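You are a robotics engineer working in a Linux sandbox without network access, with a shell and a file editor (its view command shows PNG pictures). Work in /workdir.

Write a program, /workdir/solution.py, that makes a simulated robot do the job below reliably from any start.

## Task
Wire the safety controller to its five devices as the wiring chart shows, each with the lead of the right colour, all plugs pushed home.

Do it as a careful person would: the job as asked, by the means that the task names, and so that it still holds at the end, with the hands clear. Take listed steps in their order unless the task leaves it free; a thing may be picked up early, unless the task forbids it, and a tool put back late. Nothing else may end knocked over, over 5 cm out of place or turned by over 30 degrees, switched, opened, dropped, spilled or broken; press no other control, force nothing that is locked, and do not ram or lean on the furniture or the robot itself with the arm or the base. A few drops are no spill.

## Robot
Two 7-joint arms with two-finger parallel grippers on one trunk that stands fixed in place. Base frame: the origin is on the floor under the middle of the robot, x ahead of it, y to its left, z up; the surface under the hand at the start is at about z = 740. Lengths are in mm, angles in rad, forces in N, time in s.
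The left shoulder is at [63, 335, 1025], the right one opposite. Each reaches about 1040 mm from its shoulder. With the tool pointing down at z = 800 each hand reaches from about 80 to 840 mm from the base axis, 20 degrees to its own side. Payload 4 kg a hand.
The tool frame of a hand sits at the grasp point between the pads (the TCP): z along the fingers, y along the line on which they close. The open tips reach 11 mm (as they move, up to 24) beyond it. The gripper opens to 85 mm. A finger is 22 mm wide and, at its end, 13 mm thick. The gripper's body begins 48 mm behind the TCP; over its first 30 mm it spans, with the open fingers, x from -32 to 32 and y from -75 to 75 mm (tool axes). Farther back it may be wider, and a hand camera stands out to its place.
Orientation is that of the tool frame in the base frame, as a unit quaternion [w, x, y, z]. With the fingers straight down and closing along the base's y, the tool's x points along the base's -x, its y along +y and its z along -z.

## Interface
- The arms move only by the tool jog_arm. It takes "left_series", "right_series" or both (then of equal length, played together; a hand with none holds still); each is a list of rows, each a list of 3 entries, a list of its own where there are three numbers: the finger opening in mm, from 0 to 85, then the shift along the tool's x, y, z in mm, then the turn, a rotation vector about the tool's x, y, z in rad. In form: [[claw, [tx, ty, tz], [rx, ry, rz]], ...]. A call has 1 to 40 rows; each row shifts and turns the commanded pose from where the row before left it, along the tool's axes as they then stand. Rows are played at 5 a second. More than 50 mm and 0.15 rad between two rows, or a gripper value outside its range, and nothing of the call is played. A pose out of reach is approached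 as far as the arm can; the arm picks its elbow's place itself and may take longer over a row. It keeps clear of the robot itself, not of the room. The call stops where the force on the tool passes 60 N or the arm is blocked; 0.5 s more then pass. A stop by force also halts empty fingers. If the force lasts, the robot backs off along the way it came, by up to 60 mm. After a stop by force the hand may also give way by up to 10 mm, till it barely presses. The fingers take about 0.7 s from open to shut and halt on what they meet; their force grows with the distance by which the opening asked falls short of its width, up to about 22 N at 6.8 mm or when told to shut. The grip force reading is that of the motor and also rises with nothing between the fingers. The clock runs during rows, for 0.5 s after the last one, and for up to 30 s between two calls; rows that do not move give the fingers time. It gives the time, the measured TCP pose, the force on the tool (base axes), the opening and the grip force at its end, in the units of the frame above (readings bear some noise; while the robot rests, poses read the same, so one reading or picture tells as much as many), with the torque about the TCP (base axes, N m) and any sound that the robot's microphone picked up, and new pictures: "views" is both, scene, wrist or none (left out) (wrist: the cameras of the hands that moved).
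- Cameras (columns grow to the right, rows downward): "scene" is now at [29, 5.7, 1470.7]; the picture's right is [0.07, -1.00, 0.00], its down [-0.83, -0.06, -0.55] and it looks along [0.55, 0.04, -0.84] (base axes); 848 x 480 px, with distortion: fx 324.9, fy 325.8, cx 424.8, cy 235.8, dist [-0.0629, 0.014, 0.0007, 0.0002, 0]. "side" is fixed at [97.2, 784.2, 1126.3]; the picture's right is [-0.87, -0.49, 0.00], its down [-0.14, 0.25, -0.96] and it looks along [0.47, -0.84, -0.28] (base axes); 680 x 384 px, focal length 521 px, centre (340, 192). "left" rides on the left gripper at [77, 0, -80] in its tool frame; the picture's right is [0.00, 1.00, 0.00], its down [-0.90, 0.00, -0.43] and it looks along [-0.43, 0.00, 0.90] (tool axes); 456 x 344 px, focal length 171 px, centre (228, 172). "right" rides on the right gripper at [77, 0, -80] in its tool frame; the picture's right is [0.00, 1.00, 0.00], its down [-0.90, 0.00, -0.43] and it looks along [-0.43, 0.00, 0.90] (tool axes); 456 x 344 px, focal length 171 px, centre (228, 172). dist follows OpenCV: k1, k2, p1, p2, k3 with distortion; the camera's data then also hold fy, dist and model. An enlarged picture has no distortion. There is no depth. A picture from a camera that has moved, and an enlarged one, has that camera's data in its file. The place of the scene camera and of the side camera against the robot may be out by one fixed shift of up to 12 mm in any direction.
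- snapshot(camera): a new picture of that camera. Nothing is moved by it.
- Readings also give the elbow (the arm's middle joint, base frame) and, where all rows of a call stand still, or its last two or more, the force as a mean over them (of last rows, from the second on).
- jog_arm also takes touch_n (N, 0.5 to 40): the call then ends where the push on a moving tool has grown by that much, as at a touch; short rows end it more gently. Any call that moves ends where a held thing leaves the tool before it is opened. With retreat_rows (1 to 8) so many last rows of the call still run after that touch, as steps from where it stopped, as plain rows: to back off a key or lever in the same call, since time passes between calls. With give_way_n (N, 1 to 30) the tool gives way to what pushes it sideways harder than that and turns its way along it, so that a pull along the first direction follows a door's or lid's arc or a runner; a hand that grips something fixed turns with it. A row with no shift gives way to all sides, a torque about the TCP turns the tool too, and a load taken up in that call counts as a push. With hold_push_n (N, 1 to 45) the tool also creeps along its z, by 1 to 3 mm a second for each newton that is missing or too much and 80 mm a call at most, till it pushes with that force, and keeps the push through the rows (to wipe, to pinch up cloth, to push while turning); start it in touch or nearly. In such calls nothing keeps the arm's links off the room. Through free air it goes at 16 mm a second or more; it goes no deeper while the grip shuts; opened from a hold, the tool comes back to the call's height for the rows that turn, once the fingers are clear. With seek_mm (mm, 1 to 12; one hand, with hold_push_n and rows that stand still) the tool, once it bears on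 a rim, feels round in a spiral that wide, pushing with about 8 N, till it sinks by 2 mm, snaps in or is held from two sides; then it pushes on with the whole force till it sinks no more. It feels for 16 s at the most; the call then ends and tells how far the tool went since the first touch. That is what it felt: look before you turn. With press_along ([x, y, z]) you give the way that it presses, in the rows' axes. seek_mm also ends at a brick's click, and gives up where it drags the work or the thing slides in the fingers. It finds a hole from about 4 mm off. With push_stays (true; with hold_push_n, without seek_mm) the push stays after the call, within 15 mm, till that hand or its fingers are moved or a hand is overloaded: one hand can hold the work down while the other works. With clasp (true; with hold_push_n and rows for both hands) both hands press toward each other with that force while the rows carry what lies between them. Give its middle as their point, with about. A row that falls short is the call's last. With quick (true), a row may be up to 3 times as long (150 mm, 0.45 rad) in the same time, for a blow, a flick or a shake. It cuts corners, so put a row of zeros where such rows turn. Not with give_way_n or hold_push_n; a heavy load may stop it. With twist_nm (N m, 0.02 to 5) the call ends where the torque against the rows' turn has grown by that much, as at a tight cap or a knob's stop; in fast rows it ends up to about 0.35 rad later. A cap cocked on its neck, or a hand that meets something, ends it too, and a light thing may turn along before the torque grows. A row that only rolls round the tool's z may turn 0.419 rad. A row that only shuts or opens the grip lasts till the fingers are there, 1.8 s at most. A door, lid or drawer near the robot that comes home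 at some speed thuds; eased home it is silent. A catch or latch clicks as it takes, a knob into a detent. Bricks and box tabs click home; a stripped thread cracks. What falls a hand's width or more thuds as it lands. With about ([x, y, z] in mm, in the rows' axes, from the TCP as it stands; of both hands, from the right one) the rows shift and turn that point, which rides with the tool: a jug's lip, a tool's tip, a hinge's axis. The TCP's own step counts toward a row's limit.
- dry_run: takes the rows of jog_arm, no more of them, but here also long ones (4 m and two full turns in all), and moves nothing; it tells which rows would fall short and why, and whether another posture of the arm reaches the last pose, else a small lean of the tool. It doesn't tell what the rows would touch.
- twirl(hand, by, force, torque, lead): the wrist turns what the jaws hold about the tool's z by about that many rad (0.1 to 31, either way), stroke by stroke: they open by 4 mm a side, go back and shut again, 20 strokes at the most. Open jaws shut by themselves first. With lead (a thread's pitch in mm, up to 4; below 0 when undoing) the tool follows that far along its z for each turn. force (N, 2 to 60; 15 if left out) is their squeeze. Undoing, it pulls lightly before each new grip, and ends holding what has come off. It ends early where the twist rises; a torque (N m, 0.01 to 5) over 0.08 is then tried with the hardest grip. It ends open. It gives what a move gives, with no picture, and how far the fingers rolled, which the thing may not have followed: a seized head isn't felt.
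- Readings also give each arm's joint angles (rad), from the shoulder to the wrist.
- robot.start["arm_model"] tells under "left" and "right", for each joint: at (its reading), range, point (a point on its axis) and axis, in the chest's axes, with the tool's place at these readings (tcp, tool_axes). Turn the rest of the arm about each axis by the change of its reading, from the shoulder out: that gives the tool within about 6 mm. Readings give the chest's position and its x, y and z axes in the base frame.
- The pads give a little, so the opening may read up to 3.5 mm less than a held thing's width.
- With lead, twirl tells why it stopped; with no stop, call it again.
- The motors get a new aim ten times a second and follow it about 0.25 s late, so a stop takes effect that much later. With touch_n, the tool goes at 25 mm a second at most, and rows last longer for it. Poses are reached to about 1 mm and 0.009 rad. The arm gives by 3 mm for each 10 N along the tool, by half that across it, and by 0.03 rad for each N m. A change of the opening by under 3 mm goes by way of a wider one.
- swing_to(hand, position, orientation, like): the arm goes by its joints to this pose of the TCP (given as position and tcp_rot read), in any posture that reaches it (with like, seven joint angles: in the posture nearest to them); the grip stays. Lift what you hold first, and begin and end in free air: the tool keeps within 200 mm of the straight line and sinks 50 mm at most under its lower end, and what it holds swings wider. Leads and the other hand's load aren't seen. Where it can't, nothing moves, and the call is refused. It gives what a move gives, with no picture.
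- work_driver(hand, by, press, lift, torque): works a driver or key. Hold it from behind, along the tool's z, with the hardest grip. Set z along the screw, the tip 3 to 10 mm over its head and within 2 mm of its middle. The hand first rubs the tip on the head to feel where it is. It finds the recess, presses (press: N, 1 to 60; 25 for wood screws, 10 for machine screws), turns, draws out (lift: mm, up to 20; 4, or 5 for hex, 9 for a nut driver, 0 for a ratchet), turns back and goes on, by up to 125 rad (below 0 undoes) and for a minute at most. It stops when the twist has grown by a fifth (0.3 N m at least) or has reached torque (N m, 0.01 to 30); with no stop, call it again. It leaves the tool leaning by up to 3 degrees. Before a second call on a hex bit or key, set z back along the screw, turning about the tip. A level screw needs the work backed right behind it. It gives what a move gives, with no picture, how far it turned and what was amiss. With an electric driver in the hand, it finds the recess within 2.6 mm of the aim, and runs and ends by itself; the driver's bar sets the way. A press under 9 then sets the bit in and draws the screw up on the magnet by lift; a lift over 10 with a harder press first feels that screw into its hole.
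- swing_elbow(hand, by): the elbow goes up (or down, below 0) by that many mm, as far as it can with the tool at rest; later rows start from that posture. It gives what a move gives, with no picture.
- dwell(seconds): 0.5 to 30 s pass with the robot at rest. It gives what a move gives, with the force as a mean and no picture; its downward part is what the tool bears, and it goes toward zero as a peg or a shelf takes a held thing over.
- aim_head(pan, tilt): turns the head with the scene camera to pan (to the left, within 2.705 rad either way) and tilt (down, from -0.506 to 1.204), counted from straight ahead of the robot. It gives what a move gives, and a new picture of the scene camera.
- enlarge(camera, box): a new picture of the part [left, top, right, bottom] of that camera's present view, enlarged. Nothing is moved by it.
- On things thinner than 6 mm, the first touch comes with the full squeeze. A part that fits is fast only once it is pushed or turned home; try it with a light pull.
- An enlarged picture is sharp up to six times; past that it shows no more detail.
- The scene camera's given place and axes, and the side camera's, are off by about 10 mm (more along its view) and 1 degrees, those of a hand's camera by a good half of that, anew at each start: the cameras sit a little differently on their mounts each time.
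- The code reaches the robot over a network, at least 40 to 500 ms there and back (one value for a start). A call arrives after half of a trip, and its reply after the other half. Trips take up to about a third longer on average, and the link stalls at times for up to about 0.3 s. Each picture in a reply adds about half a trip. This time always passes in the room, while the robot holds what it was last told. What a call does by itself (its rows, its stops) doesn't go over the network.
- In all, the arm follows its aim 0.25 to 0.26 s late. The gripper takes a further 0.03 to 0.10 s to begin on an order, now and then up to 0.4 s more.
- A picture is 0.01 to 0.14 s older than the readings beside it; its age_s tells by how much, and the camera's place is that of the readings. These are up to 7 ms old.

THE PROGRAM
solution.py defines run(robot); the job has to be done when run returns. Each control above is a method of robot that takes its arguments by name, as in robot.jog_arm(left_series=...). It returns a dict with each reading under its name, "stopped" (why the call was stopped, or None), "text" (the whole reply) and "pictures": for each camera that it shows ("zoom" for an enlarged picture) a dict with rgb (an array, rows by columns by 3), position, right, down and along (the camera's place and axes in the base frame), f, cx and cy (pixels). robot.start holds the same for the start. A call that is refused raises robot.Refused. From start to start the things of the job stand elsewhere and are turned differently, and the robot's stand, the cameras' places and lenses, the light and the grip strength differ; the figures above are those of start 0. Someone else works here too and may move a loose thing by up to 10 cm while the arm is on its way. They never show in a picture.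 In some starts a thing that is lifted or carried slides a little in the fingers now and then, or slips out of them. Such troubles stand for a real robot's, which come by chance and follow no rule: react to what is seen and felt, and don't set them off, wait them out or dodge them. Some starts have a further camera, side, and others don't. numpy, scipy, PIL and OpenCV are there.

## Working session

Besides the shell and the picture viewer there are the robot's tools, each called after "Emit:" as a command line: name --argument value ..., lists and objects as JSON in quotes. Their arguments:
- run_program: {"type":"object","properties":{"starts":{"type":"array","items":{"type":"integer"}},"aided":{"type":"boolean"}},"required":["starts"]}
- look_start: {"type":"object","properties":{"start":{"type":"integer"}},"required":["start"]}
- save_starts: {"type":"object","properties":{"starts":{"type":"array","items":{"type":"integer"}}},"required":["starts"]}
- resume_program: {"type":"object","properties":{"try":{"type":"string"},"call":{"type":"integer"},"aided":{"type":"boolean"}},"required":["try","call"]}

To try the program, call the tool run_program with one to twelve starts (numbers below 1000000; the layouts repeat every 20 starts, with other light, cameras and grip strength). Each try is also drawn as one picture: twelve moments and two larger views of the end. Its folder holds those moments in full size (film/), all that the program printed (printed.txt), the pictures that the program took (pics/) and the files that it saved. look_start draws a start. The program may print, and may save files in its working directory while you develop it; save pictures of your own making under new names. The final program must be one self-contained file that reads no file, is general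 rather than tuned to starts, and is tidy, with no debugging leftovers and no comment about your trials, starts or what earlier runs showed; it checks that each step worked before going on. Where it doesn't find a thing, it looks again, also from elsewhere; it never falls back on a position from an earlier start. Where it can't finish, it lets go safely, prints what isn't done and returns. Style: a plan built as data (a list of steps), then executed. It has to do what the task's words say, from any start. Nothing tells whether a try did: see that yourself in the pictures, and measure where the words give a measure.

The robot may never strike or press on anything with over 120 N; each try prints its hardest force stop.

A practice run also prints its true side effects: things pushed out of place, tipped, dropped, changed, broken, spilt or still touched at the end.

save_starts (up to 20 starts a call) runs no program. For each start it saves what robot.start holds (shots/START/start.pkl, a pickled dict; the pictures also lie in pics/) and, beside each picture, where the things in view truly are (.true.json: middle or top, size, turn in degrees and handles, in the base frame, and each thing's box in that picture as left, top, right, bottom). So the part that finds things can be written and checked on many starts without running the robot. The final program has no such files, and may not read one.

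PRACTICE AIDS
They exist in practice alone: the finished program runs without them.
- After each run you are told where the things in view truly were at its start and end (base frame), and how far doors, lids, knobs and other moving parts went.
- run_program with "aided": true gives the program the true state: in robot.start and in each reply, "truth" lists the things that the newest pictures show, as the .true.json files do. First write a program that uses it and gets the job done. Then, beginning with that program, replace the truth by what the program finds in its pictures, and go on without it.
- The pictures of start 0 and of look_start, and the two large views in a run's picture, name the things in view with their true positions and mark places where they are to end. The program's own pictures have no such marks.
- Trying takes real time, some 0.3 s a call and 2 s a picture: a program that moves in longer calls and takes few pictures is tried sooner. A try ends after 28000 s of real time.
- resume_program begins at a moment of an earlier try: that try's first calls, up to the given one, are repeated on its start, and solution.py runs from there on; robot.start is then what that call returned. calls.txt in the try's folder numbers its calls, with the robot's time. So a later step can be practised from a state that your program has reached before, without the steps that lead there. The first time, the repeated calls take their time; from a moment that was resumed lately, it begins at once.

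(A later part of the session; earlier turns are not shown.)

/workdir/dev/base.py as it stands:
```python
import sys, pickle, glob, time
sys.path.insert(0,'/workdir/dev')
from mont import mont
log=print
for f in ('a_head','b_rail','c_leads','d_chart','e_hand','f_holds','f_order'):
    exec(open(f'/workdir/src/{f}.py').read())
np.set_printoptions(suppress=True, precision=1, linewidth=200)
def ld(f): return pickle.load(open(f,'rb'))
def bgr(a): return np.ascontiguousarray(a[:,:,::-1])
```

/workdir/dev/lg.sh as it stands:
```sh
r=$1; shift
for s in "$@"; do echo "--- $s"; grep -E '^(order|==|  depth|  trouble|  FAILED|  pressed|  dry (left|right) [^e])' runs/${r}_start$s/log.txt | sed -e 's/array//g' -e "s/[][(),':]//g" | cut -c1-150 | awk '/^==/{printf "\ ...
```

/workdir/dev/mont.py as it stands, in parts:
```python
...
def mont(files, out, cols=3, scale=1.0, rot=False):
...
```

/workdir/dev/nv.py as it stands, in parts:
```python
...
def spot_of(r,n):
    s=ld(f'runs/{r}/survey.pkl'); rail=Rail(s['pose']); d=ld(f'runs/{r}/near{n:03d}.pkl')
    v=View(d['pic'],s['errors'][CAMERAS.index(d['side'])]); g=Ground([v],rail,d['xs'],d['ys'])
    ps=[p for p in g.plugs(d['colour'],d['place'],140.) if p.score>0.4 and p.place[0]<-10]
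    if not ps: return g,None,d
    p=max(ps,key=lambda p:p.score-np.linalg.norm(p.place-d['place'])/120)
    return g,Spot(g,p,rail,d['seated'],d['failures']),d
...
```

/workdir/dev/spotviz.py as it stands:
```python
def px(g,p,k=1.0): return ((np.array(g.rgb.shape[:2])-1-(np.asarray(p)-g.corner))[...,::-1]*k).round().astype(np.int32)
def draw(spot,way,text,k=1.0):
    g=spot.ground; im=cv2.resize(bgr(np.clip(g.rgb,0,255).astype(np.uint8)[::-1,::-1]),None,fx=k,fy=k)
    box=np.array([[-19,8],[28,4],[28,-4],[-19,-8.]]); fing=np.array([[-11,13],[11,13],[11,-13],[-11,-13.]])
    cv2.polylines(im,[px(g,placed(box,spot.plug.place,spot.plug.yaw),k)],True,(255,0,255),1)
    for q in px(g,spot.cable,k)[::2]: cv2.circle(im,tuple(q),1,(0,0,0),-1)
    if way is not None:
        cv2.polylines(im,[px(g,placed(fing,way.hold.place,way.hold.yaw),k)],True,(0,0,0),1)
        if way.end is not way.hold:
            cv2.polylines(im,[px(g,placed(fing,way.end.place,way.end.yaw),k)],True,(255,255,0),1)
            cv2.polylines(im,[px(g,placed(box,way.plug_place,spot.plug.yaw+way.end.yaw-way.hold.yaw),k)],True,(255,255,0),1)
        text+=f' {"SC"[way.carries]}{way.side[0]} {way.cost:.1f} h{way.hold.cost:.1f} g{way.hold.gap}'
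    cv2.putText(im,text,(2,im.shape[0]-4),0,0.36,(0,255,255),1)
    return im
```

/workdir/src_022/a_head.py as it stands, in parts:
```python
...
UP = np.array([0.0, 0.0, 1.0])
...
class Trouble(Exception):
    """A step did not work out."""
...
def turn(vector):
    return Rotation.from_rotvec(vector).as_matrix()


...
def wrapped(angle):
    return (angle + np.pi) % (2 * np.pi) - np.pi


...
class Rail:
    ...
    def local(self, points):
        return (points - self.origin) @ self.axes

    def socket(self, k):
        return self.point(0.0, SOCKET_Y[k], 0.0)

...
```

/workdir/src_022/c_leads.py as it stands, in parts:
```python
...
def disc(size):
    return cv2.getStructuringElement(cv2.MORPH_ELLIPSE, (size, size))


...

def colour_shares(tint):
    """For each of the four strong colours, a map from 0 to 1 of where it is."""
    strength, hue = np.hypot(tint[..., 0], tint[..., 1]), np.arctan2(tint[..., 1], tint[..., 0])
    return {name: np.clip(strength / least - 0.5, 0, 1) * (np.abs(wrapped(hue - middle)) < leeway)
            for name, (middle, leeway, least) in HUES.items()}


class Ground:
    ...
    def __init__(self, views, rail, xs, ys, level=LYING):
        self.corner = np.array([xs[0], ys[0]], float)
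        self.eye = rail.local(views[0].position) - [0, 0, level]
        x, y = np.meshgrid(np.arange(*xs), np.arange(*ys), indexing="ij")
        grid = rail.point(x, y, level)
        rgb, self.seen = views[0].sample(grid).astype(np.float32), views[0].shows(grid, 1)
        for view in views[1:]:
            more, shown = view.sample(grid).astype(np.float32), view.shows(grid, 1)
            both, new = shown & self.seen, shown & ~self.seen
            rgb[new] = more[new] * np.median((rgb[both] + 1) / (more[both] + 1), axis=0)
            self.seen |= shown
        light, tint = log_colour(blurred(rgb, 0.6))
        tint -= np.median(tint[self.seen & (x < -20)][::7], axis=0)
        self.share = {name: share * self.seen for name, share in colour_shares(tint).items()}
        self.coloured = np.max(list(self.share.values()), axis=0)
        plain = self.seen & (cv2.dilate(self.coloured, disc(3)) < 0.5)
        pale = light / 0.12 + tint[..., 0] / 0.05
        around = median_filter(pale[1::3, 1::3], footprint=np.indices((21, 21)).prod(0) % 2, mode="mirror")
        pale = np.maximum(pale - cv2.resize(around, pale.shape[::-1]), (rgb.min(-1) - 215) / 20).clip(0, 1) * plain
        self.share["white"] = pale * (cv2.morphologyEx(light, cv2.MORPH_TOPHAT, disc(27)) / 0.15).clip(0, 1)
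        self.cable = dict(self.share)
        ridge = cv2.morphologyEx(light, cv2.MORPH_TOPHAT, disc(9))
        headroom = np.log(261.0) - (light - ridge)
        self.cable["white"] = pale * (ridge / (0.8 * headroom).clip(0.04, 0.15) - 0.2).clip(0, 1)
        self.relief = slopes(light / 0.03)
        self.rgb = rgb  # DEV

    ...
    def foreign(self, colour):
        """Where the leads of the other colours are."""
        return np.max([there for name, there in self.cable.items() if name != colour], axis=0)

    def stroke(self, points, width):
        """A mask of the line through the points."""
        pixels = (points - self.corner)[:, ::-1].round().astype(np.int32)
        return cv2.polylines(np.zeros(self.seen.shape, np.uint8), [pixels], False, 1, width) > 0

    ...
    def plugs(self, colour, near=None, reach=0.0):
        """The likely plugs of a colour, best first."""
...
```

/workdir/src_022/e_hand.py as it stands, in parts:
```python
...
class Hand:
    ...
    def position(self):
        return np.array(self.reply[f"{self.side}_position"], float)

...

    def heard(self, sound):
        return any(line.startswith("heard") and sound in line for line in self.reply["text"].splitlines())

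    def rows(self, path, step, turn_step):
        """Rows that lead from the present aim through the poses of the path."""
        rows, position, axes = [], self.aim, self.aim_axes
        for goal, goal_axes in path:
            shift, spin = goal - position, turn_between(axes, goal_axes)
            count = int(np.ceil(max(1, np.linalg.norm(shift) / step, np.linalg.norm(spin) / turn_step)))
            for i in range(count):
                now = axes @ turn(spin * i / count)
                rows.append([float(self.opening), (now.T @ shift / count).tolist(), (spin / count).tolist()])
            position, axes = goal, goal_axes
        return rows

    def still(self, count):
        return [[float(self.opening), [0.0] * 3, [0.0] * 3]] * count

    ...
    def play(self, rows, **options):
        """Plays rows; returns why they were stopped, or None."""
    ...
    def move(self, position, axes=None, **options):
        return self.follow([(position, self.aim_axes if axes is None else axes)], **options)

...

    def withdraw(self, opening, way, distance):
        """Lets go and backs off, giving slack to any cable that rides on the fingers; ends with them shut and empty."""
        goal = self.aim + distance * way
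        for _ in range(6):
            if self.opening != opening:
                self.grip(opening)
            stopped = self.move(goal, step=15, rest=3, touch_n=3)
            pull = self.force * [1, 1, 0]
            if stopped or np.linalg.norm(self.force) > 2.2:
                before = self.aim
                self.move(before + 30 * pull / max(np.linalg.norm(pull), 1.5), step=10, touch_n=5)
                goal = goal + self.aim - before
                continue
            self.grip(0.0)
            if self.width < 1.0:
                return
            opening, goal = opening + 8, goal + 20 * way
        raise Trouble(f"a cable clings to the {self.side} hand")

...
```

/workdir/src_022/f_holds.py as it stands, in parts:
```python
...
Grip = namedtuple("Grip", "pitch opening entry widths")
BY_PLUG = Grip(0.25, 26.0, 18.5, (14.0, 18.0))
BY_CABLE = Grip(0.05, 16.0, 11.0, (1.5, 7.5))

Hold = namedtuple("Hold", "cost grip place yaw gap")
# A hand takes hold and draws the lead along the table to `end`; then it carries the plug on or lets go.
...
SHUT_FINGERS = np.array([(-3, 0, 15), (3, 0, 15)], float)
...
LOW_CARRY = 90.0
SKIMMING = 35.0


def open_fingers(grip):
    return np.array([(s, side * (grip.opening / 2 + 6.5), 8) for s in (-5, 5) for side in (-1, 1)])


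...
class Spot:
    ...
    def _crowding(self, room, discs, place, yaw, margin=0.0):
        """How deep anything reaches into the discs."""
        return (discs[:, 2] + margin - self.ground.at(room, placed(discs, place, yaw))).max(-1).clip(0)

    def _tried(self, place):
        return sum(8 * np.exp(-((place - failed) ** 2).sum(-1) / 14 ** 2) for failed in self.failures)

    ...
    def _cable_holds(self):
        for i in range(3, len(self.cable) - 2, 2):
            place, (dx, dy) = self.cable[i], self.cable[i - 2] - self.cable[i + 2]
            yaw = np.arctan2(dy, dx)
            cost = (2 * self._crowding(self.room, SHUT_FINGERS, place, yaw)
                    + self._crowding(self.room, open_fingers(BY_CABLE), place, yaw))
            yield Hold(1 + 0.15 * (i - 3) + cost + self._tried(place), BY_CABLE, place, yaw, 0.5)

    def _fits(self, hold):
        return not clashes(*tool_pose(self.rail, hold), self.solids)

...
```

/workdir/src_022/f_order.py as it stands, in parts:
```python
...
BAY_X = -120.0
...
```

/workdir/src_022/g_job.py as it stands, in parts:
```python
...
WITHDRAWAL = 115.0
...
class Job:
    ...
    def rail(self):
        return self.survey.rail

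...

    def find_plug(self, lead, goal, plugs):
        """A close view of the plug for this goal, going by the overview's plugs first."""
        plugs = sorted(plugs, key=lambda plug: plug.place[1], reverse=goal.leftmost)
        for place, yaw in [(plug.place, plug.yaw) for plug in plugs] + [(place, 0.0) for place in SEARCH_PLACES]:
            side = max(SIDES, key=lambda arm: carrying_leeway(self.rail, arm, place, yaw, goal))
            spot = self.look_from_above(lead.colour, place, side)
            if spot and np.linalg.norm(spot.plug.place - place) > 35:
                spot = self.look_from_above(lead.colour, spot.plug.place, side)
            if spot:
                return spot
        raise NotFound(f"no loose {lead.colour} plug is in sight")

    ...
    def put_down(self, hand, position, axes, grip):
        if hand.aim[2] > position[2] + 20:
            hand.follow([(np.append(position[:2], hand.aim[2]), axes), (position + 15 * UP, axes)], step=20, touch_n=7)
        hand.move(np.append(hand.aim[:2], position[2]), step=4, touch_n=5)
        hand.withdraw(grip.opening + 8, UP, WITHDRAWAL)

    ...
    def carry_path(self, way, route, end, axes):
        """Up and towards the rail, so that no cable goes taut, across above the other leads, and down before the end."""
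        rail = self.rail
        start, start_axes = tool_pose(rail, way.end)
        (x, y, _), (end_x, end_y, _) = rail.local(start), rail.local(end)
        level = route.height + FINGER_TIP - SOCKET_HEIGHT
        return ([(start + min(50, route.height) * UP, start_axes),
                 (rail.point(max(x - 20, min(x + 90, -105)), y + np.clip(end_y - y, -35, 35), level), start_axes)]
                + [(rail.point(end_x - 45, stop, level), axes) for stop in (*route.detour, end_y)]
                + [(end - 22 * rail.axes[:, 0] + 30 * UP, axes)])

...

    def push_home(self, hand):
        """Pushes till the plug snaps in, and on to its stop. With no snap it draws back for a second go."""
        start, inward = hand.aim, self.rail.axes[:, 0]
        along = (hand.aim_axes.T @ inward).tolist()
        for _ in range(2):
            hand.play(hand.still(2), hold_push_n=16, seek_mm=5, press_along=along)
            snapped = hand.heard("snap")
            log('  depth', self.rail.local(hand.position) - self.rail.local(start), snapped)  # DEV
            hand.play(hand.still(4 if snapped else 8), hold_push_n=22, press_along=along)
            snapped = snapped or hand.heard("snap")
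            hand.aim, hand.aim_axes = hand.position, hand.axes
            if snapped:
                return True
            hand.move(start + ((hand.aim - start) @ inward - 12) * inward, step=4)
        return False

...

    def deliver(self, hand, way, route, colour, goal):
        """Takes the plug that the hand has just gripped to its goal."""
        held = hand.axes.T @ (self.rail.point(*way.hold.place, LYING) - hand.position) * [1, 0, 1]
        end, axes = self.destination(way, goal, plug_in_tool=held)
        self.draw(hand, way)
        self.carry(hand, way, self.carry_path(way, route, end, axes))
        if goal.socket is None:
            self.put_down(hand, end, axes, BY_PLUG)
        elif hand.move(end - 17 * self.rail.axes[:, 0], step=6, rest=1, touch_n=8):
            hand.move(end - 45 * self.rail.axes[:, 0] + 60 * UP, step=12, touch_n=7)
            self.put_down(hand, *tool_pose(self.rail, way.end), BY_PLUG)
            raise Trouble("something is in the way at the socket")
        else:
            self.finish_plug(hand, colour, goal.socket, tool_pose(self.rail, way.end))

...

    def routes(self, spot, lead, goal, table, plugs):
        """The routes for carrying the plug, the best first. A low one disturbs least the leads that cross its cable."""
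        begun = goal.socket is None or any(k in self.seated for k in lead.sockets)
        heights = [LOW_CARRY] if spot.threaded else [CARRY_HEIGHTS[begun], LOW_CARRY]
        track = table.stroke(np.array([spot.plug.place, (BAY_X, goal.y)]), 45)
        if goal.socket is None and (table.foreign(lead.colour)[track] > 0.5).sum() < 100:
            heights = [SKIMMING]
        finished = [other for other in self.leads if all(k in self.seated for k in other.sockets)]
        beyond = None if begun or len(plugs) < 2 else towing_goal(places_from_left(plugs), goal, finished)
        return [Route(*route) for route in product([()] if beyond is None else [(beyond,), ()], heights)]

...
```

View /workdir/v/a.png

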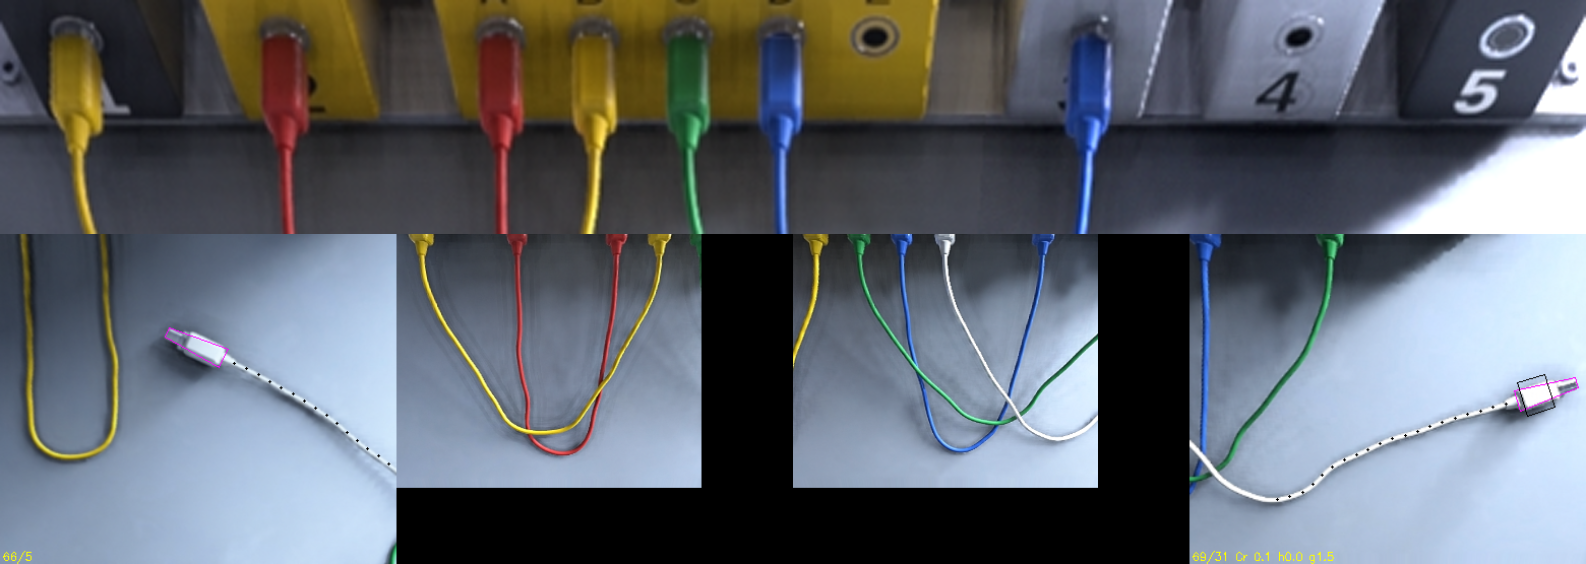

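```bash
cd /workdir; bash dev/lg.sh 022 80 | sed -n '11,24p' | cut -c1-200; grep -B4 -A1 'depth.*False' runs/022_start80/log.txt | sed -e "s/[][(),':]//g" -e 's/stopped in row.*hand//' | tr -s ' ' | cut -c1-90 | head -12; cat > dev/t21.py <<'E'
exec(open('/workdir/dev/nv.py').read().split("if __name__")[0])
ims=[]
for a in sys.argv[1:]:
    r,n=a.split(':'); g,spot,d=spot_of(r,int(n))
    print([(p.place,round(p.yaw,2),round(p.score,2)) for p in g.plugs(d['colour'],d['place'],140.)])
    ims+=[cv2.resize(x[::-1,::-1],None,fx=1.3,fy=1.3) for x in (bgr(np.clip(g.rgb,0,255).astype(np.uint8)),cv2.cvtColor((g.share['white']*255).astype(np.uint8),cv2.COLOR_GRAY2BGR),cv2.cvtColor((g.cable['white']*255).astype(np.uint8),cv2.COLOR_GRAY2BGR),cv2.cvtColor((np.hypot(*g.relief)*255).astype(np.uint8),cv2.COLOR_GRAY2BGR))]
mont(ims,'v/a.png',4)
E
python dev/t21.py 022_start69:27 022_start69:25
```

```text
== yellow 3 -104. -19. -1.11 Carry r 1.7 plug 1.5 h90 -10. 10. 0.00 | depth 17.3 0.5 1.8 True
== green 4 -120. -269. -0.60 Carry l 0.1 plug 1.5 h120 | depth 15.8 -0.4 1.1 True
== green 8 -133. -334. -1.11 Carry r 0.1 plug 1.5 h160 | trouble the lead caught on something
== green 8 -129. -335. -1.13 Carry r 7.5 plug 6.5 h160 | depth 16.3 0.8 2.2 True
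== white 6 -149. -390. -1.47 Shift r 8.7 cable42 0.5 -30. -20. 0.00
== white 6 -178. -406. -1.43 Carry r 0.3 plug 1.5 h120 | depth 18.6 -0.1 0.7 True
== white 9 -96. -301. -1.38 Carry r 0.2 plug 1.5 h90 | depth 11.6 -0.4 3. False | depth 14. -1. 4.2 False | trouble the plug did not snap in
== white 9 -82. -302. -1.26 Shift r 14.8 cable141 0.5 0. 10. 0.00 | trouble the fingers closed to 0.0 mm
== white 9 -78. -302. -1.00 Shift r 17.8 cable81 0.5 -40. 30. 0.00
== white 9 -100. -271. -1.11 Carry r 0.1 plug 1.5 h90 | depth 10.6 -0.6 2.7 False | depth 13.5 -4.6 5.2 False | trouble the plug did not snap in
== white 9 -80. -275. -1.04 Shift r 23.4 cable100 0.5 -30. 30. 0.00
== white 9 -85. -242. -0.93 Carry r 0.2 plug 6.5 h90 | depth 11.8 0.5 3.5 False | depth 13.4 0.4 3.8 False | trouble the plug did not snap in
== white 9 -48. -269. -0.65 Shift r 33.6 cable71 0.5 -70. 40. 0.00
== white 9 -98. -239. -0.92 Carry r 3.2 plug 1.5 h90 | depth 12.4 0.7 4.7 False | depth 13.3 -0.8 2.1 False | trouble the plug did not snap in
 right t 804.8 p 545.6 -162.8 767.1 F 0.6 0.3 1.6 w 16.0 None 
 right t 812.6 p 597.7 -185.5 840.2 F -0.2 -0.5 -0.2 w 16.0 None 4
 right t 814.8 p 603.3 -186. 809.4 F -1.1 -0.4 0.6 w 16.0 None 8
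 right t 818.0 p 614.5 -185. 812.1 F 0.1 0.7 0.0 w 16.0 it sank and bears again or is held
 depth 11.6 -0.4 3. False
 right t 820.2 p 615.7 -184.8 812.5 F -22.7 -3.9 7.7 w 16.0 None 
 right t 821.6 p 615.2 -184.7 811.5 F -1.0 -1.3 5.9 w 16.0 None 
 right t 838.9 p 616.9 -185.6 813.3 F -7.6 -2.4 0.3 w 16.0 None 
 depth 14. -1. 4.2 False
 right t 841.1 p 617.3 -185.5 813.6 F -21.7 -5.1 6.0 w 16.0 None 
--
 right t 956.8 p 540. -133.9 768.4 F 0.4 0.1 0.1 w 15.7 None 
[]
[(array([-113.8, -417.2]), np.float64(0.03), np.float64(0.82)), (array([-117.4, -478.1]), np.float64(-0.21), np.float64(0.7))]
```

View /workdir/v/a.png

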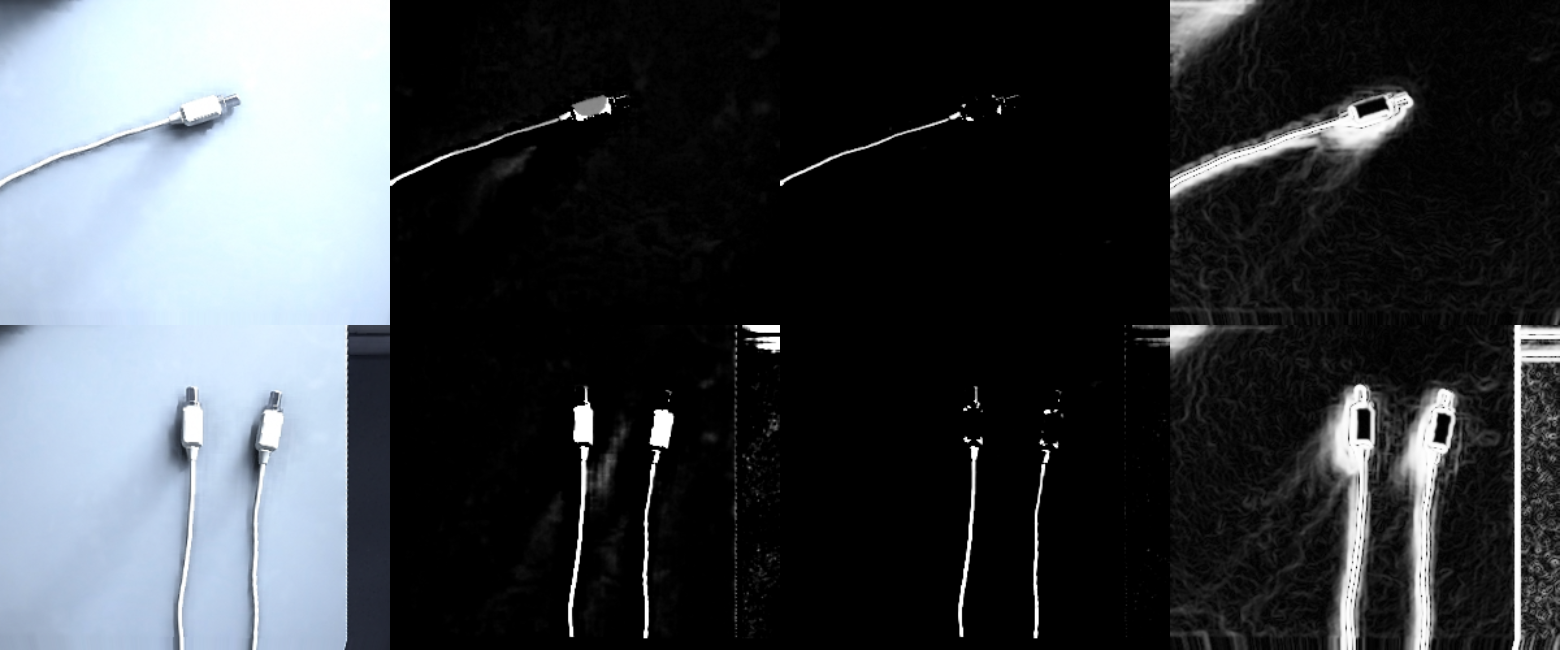

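```bash
cd /workdir; python - <<'E'
def rep(a,b,new):
    global s
    i=s.index(a); j=s.index(b,i) if b else len(s)
    s=s[:i]+new+s[j:]
s=open('src/c_leads.py').read()
rep('        self.share["white"] = pale *','        self.relief =','''        self.cable = {**self.share, "white": pale * (standing_out(light, 9) - 0.2).clip(0, 1)}
        self.share["white"] = pale * standing_out(light, 27).clip(0, 1)
''')
s=s.replace('''def colour_shares(tint):''','''def standing_out(light, size):
    """How much brighter than their surroundings things under that size are; near the top of the scale less is asked."""
    ridge = cv2.morphologyEx(light, cv2.MORPH_TOPHAT, disc(size))
    return ridge / (0.8 * (np.log(261.0) - light + ridge)).clip(0.04, 0.15)


def colour_shares(tint):''')
open('src/c_leads.py','w').write(s)

s=open('src/f_holds.py').read()
s=s.replace("SKIMMING = 35.0\n","")
s=s.replace('''BY_CABLE = Grip(0.05, 16.0, 11.0, (1.5, 7.5))
''','''BY_CABLE = Grip(0.05, 16.0, 11.0, (1.5, 7.5))
ASKEW = BY_CABLE._replace(opening=28.0)
''')
rep("            yaw = np.arctan2(dy, dx)\n","    def _fits",'''            for skew, grip in ((0.0, BY_CABLE), (-0.45, ASKEW), (0.45, ASKEW))[:3 if i % 4 == 3 else 1]:
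                yaw = wrapped(np.arctan2(dy, dx) + skew)
                cost = (2 * self._crowding(self.room, SHUT_FINGERS, place, yaw) + 8 * abs(skew)
                        + self._crowding(self.room, open_fingers(grip), place, yaw))
                yield Hold(1 + 0.15 * (i - 3) + cost + self._tried(place), grip, place, yaw, 0.5)

''')
open('src/f_holds.py','w').write(s)

s=open('src/g_job.py').read()
s=s.replace('''        track = table.stroke(np.array([spot.plug.place, (BAY_X, goal.y)]), 45)
        if goal.socket is None and (table.foreign(lead.colour)[track] > 0.5).sum() < 100:
            heights = [SKIMMING]
''','').replace("goal, table, plugs)","goal, plugs)").replace("min(50, route.height) * UP","50 * UP")
rep("    def push_home(self","    def deliver(",'''    def push_home(self, hand, socket):
        """Pushes till the plug snaps in. One that sticks is rocked about the socket's mouth, and then tried afresh."""
        start, axes, mouth, inward = hand.aim, hand.aim_axes, self.rail.socket(socket), self.rail.axes[:, 0]
        for _ in range(2):
            snapped = hand.press(inward, 18, hand.still(2), seek_mm=5)
            log('  depth', self.rail.local(hand.position) - self.rail.local(start), snapped)  # DEV
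            nose_up = 1 if hand.position[2] > start[2] else -1
            for tilt in (0.0, 0.1, 0.1, -0.2, -0.1):
                if not snapped:
                    rock = turn(-nose_up * tilt * self.rail.axes[:, 1])
                    rows = hand.rows([(mouth + rock @ (hand.aim - mouth), rock @ hand.aim_axes)], 10, 0.03)
                    snapped = hand.press(inward, 22, rows + hand.still(3))
                    log('  rock', tilt * nose_up, self.rail.local(hand.position) - self.rail.local(start), snapped)  # DEV
            hand.press(inward, 1, hand.still(5))
            if snapped:
                return True
            hand.move(hand.aim - 22 * inward, step=5)
            hand.move(start + ((hand.aim - start) @ inward) * inward, axes, step=5)
        return False

    def finish_plug(self, hand, colour, socket, spare_pose):
        """Pushes the plug home and leaves it there, or else lays it down at the spare pose."""
        if not self.push_home(hand, socket):
            self.seated.pop(socket, None)
            hand.move(hand.aim - 20 * self.rail.axes[:, 0] + 60 * UP, step=15, touch_n=7)
            self.put_down(hand, *spare_pose, BY_PLUG)
            raise Trouble("the plug did not snap in")
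        self.seated[socket] = colour
        hand.withdraw(22.0, -hand.aim_axes[:, 2], WITHDRAWAL)

''')
open('src/g_job.py','w').write(s)

s=open('src/e_hand.py').read()
s=s.replace('''    def withdraw(self''','''    def press(self, way, force, rows, **options):
        """Plays rows while pushing that way; returns whether a plug was heard to snap in."""
        self.play(rows, hold_push_n=force, press_along=(self.aim_axes.T @ way).tolist(), **options)
        self.aim, self.aim_axes = self.position, self.axes
        return any(line.startswith("heard") and "snap" in line for line in self.reply["text"].splitlines())

    def withdraw(self''')
rep("    def heard(self","    def rows(self","")
open('src/e_hand.py','w').write(s)
E
grep -n heard src/*.py | cut -c1-80; python dev/t21.py 022_start69:27; python dev/nv.py 022_start66:5; ls dev; cat dev/exp3.py; grep -n -B3 -A3 '814.8' runs/022_start80/calls.txt | cut -c1-150
```

```text
src/e_hand.py:87:            log('     ', self.side, 't', self.reply['clock'], '
src/e_hand.py:116:        """Plays rows while pushing that way; returns whether 
src/e_hand.py:119:        return any(line.startswith("heard") and "snap" in line
[(array([-126., -386.]), np.float64(-1.26), np.float64(0.47))]
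[0.1]
aided.py
aided2.py
base.py
data.py
devlog.py
exp1.py
exp2.py
exp3.py
find0.py
first.py
lg.sh
mont.py
nv.py
ov.py
spotviz.py
t1.py
t10.py
t11.py
t12.py
t13.py
t14.py
t15.py
t16.py
t17.py
t18.py
t19.py
t2.py
t20.py
t21.py
t3.py
t4.py
t5.py
t6.py
t7.py
t8.py
t9.py
util.py
wide.py
x.py


def run(robot):
    hand = Hand(robot, 'left')
    hand.opening = 24.0
    hand.withdraw(24.0, UP, 115)
    hand.play(hand.still(3), views='wrist')
    hand.park()
304-304 803.2 s jog_arm
305-305 804.8 s jog_arm
306-306 812.6 s jog_arm
307:307 814.8 s jog_arm
308-308 818.0 s jog_arm
309-309 820.2 s jog_arm
310-310 821.6 s jog_arm
```

```bash
cd /workdir && ls && wc -l src/*.py && cat build.sh && ./build.sh && wc -l solution.py
```

```text
__pycache__
build.sh
dev
pics
runs
shots
solution.py
src
src_015
src_020
src_021
src_022
start0
v
  124 src/a_head.py
  140 src/b_rail.py
  214 src/c_leads.py
   72 src/d_chart.py
  152 src/e_hand.py
  159 src/f_holds.py
  146 src/f_order.py
  403 src/g_job.py
 1410 total
#!/bin/bash
# dev build: ./build.sh ; final build: ./build.sh final
cd /workdir
if [ "$1" = final ]; then cat src/*.py | grep -v '# DEV$' > solution.py
else cat src/a_head.py dev/devlog.py src/[b-z]_*.py > solution.py; fi
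python -m py_compile solution.py
1422 solution.py
```

```bash
cd /workdir && cat src/a_head.py src/e_hand.py
```

```text
"""Wire the safety controller to its five devices as the wiring chart shows.

Lengths are in mm, angles in rad, forces in N. The rail frame has its origin in
the mouth of the middle port, x into the sockets, y to the left and z up.
"""
from collections import namedtuple
from contextlib import suppress
from itertools import combinations, permutations, product

import cv2
import numpy as np
from scipy.ndimage import map_coordinates, median_filter
from scipy.optimize import least_squares, linear_sum_assignment
from scipy.spatial.distance import cdist
from scipy.spatial.transform import Rotation

# The rail: where its ten sockets sit along it, from the left.
SOCKET_Y = np.array([235.0, 155, 72, 36, 0, -36, -72, -155, -235, -315])
PORTS = (2, 3, 4, 5, 6)
DEVICES = (0, 1, 7, 8, 9)
DARK_FACES = (0, 9)
TABLE_Z = 740.0
SOCKET_HEIGHT = 50.0

# A plug, along its axis from its middle.
PLUG_HALF = 8.0
NOSE_TIP = 28.0
GRIP_AT = -4.0
SEATED_AT = -15.5

UP = np.array([0.0, 0.0, 1.0])
FINGERS_DOWN = np.diag([-1.0, 1.0, -1.0])
SIDES = {"left": 1, "right": -1}


class Trouble(Exception):
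    """A step did not work out."""


class NotFound(Trouble):
    """A thing was looked for everywhere."""


def turn(vector):
    return Rotation.from_rotvec(vector).as_matrix()


def turn_between(a, b):
    return Rotation.from_matrix(a.T @ b).as_rotvec()


def heading(yaw):
    return np.array([np.cos(yaw), np.sin(yaw), 0.0])


def wrapped(angle):
    return (angle + np.pi) % (2 * np.pi) - np.pi


def tool_axes(yaw, pitch):
    """The tool pointing down and tipped forward by pitch, facing along yaw."""
    return turn([0, 0, yaw]) @ turn([0, -pitch, 0]) @ FINGERS_DOWN


class Rail:
    """The pose of the rail that carries the controller and the devices."""

    def __init__(self, pose):
        self.pose = np.array(pose, float)
        self.origin, self.yaw = self.pose[:3], self.pose[3]
        self.axes = turn([0, 0, self.yaw])
        self.table = self.origin[2] - SOCKET_HEIGHT

    def point(self, x, y, z):
        return self.origin + np.stack(np.broadcast_arrays(x, y, z), -1) @ self.axes.T

    def local(self, points):
        return (points - self.origin) @ self.axes

    def socket(self, k):
        return self.point(0.0, SOCKET_Y[k], 0.0)

    def corners(self, xs, ys, zs):
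        return self.point(*np.array(list(product(xs, ys, zs)), float).T)


class View:
    """A picture, and its camera as shifted and turned on its mount by `error`."""

    def __init__(self, picture, error=np.zeros(6)):
        axes = np.column_stack([picture[k] for k in ("right", "down", "along")])
        self.picture, self.rgb = picture, picture["rgb"]
        self.position = np.asarray(picture["position"]) + axes @ error[:3]
        self.axes = axes @ turn(error[3:])
        self.f = np.array([picture["f"], picture.get("fy", picture["f"])])
        self.centre = np.array([picture["cx"], picture["cy"]])
        self.k1, self.k2 = picture.get("dist", (0.0, 0.0))[:2]
        self.size = np.array(self.rgb.shape[1::-1])

    def _bulge(self, xy):
        r2 = np.minimum((xy ** 2).sum(-1, keepdims=True), 4.0)
        return 1 + self.k1 * r2 + self.k2 * r2 ** 2

    def project(self, points):
        d = (points - self.position) @ self.axes
        xy = d[..., :2] / np.maximum(d[..., 2:], 1.0)
        return xy * self._bulge(xy) * self.f + self.centre

    def hit(self, pixel, z):
        """Where the ray through a pixel meets the level z."""
        xy = seen = (np.asarray(pixel) - self.centre) / self.f
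        for _ in range(5):
            xy = seen / self._bulge(xy)
        ray = self.axes @ np.append(xy, 1.0)
        return self.position + ray * (z - self.position[2]) / ray[2]

    def shows(self, points, margin=0):
        uv = self.project(points)
        return ((uv > margin) & (uv < self.size - margin)).all(-1)

    def sample(self, grid):
        """The colours at a two-dimensional grid of points."""
        uv = (self.project(grid) - 0.5).astype(np.float32)
        return cv2.remap(self.rgb, uv[..., 0], uv[..., 1], cv2.INTER_LINEAR, borderMode=cv2.BORDER_REPLICATE)


# ---------------------------------------------------------------- the hands

ELBOW_OUT = [-0.9, 0.6, -1.5, 1.7, 0.6, 1.45, 2.3]
PARK = np.array([330.0, 460.0, 1080.0])
OPEN = 85.0
SHOULDER = np.array([63.0, 335.0, 1025.0])
WRIST_BEHIND_TCP = 310.0
WRIST_REACH = 722.0
FINGER_TIP = 24.0
FINGER_HALF_WIDTH = 11.0
# The gripper along the tool's z: z, extent on the camera's side, extent on the other side, half its span.
HULL = np.array([(-140, 100, 48, 76), (-62, 100, 38, 76), (-48, 34, 34, 72), (-32, 20, 20, 49),
                 (-15, 14, 14, 35), (FINGER_TIP, 11, 11, 26)])


def leeway(side, points, yaw, pitch):
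    """By how many mm an arm can do better than put its tool there; below zero it can't."""
    yaw = yaw * SIDES[side] + 0 * points[..., 0]
    offset = points * [1, SIDES[side], 1] - SHOULDER
    fingers = np.stack([np.sin(pitch) * np.cos(yaw), np.sin(pitch) * np.sin(yaw), 0 * yaw - np.cos(pitch)], -1)
    inmost = np.maximum(-1.0, np.arctan2(offset[..., 1], offset[..., 0]) - 0.7)
    return np.minimum(WRIST_REACH - np.linalg.norm(offset - WRIST_BEHIND_TCP * fingers, axis=-1),
                      150 * np.minimum(yaw - inmost, 1.7 - yaw))


def clashes(position, axes, solids, margin=4.0):
    """Whether any of the solid points lies within the gripper."""
    x, y, z = ((solids - position) @ axes).T
    behind, ahead, span = (np.interp(z, HULL[:, 0], extent) + margin for extent in HULL[:, 1:].T)
    return bool(((z < FINGER_TIP) & (x < behind) & (-x < ahead) & (np.abs(y) < span)).any())


class Hand:
    """One arm. `aim` and `aim_axes` are where its tool would rest with no load on it."""

    def __init__(self, robot, side):
        self.robot, self.side = robot, side
        self.reply = robot.start
        self.aim, self.aim_axes = self.position, self.axes
        self.opening = min(self.width, OPEN)
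        self.parked = False

    @property
    def position(self):
        return np.array(self.reply[f"{self.side}_position"], float)

    @property
    def axes(self):
        return Rotation.from_quat(np.roll(self.reply[f"{self.side}_tcp_rot"], -1)).as_matrix()

    @property
    def width(self):
        return self.reply[f"{self.side}_width"]

    @property
    def force(self):
        return np.array(self.reply[f"{self.side}_ft_force"], float)

    def rows(self, path, step, turn_step):
        """Rows that lead from the present aim through the poses of the path."""
        rows, position, axes = [], self.aim, self.aim_axes
        for goal, goal_axes in path:
            shift, spin = goal - position, turn_between(axes, goal_axes)
            count = int(np.ceil(max(1, np.linalg.norm(shift) / step, np.linalg.norm(spin) / turn_step)))
            for i in range(count):
                now = axes @ turn(spin * i / count)
                rows.append([float(self.opening), (now.T @ shift / count).tolist(), (spin / count).tolist()])
            position, axes = goal, goal_axes
        return rows

    def still(self, count):
        return [[float(self.opening), [0.0] * 3, [0.0] * 3]] * count

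    def reaches(self, path):
        rows = self.rows(path, 150, 0.8)[:40]
        text = self.robot.dry_run(**{f"{self.side}_series": rows})["text"]
        log('  dry', self.side, text[:150])  # DEV
        return text.startswith("every")

    def play(self, rows, **options):
        """Plays rows; returns why they were stopped, or None."""
        self.parked = False
        for first in range(0, len(rows), 40):
            self.reply = self.robot.jog_arm(**{f"{self.side}_series": rows[first:first + 40]}, **options)
            log('     ', self.side, 't', self.reply['clock'], 'p', self.position, 'F', self.reply[self.side + '_ft_force'], 'w', self.width, self.reply['stopped'], [l for l in self.reply['text'].split('\n') if l.startswith('heard')], options.get('touch_n', ''))  # DEV
            if self.reply["stopped"]:
                self.aim, self.aim_axes = self.position, self.axes
                return self.reply["stopped"]
        return None

    def follow(self, path, step=40, rest=0, **options):
        rows = self.rows(path, step, min(0.12, step / 150)) + self.still(rest)
        self.aim, self.aim_axes = path[-1]
        return self.play(rows, **options)

    def move(self, position, axes=None, **options):
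        return self.follow([(position, self.aim_axes if axes is None else axes)], **options)

    def travel(self, position, axes=None, **options):
        """A move through free air that has to arrive."""
        for _ in range(3):
            stopped = self.move(position, axes, **options)
            if not stopped:
                return
            if "left the tool" not in stopped:
                break
        raise Trouble(f"the {self.side} hand was stopped: {stopped}")

    def grip(self, opening):
        self.opening = opening
        self.play(self.still(4))

    def press(self, way, force, rows, **options):
        """Plays rows while pushing that way; returns whether a plug was heard to snap in."""
        self.play(rows, hold_push_n=force, press_along=(self.aim_axes.T @ way).tolist(), **options)
        self.aim, self.aim_axes = self.position, self.axes
        return any(line.startswith("heard") and "snap" in line for line in self.reply["text"].splitlines())

    def withdraw(self, opening, way, distance):
        """Lets go and backs off, giving slack to any cable that rides on the fingers; ends with them shut and empty."""
        goal = self.aim + distance * way
        for _ in range(6):
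            if self.opening != opening:
                self.grip(opening)
            stopped = self.move(goal, step=15, rest=3, touch_n=3)
            pull = self.force * [1, 1, 0]
            if stopped or np.linalg.norm(self.force) > 2.2:
                before = self.aim
                self.move(before + 30 * pull / max(np.linalg.norm(pull), 1.5), step=10, touch_n=5)
                goal = goal + self.aim - before
                continue
            self.grip(0.0)
            if self.width < 1.0:
                return
            opening, goal = opening + 8, goal + 20 * way
        raise Trouble(f"a cable clings to the {self.side} hand")

    def park(self):
        """Takes the hand out of the head's view, with the elbow out so that the wrist can turn both ways."""
        if self.parked:
            return
        position, axes = PARK * [1, SIDES[self.side], 1], tool_axes(0.2 * SIDES[self.side], 0.0)
        self.travel(position, axes)
        orientation = np.roll(Rotation.from_matrix(axes).as_quat(), 1)
        try:
            self.reply = self.robot.swing_to(hand=self.side, position=position.tolist(),
                                             orientation=orientation.tolist(), like=ELBOW_OUT)
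        except self.robot.Refused:
            self.aim, self.aim_axes = self.position, self.axes
        self.parked = True
```

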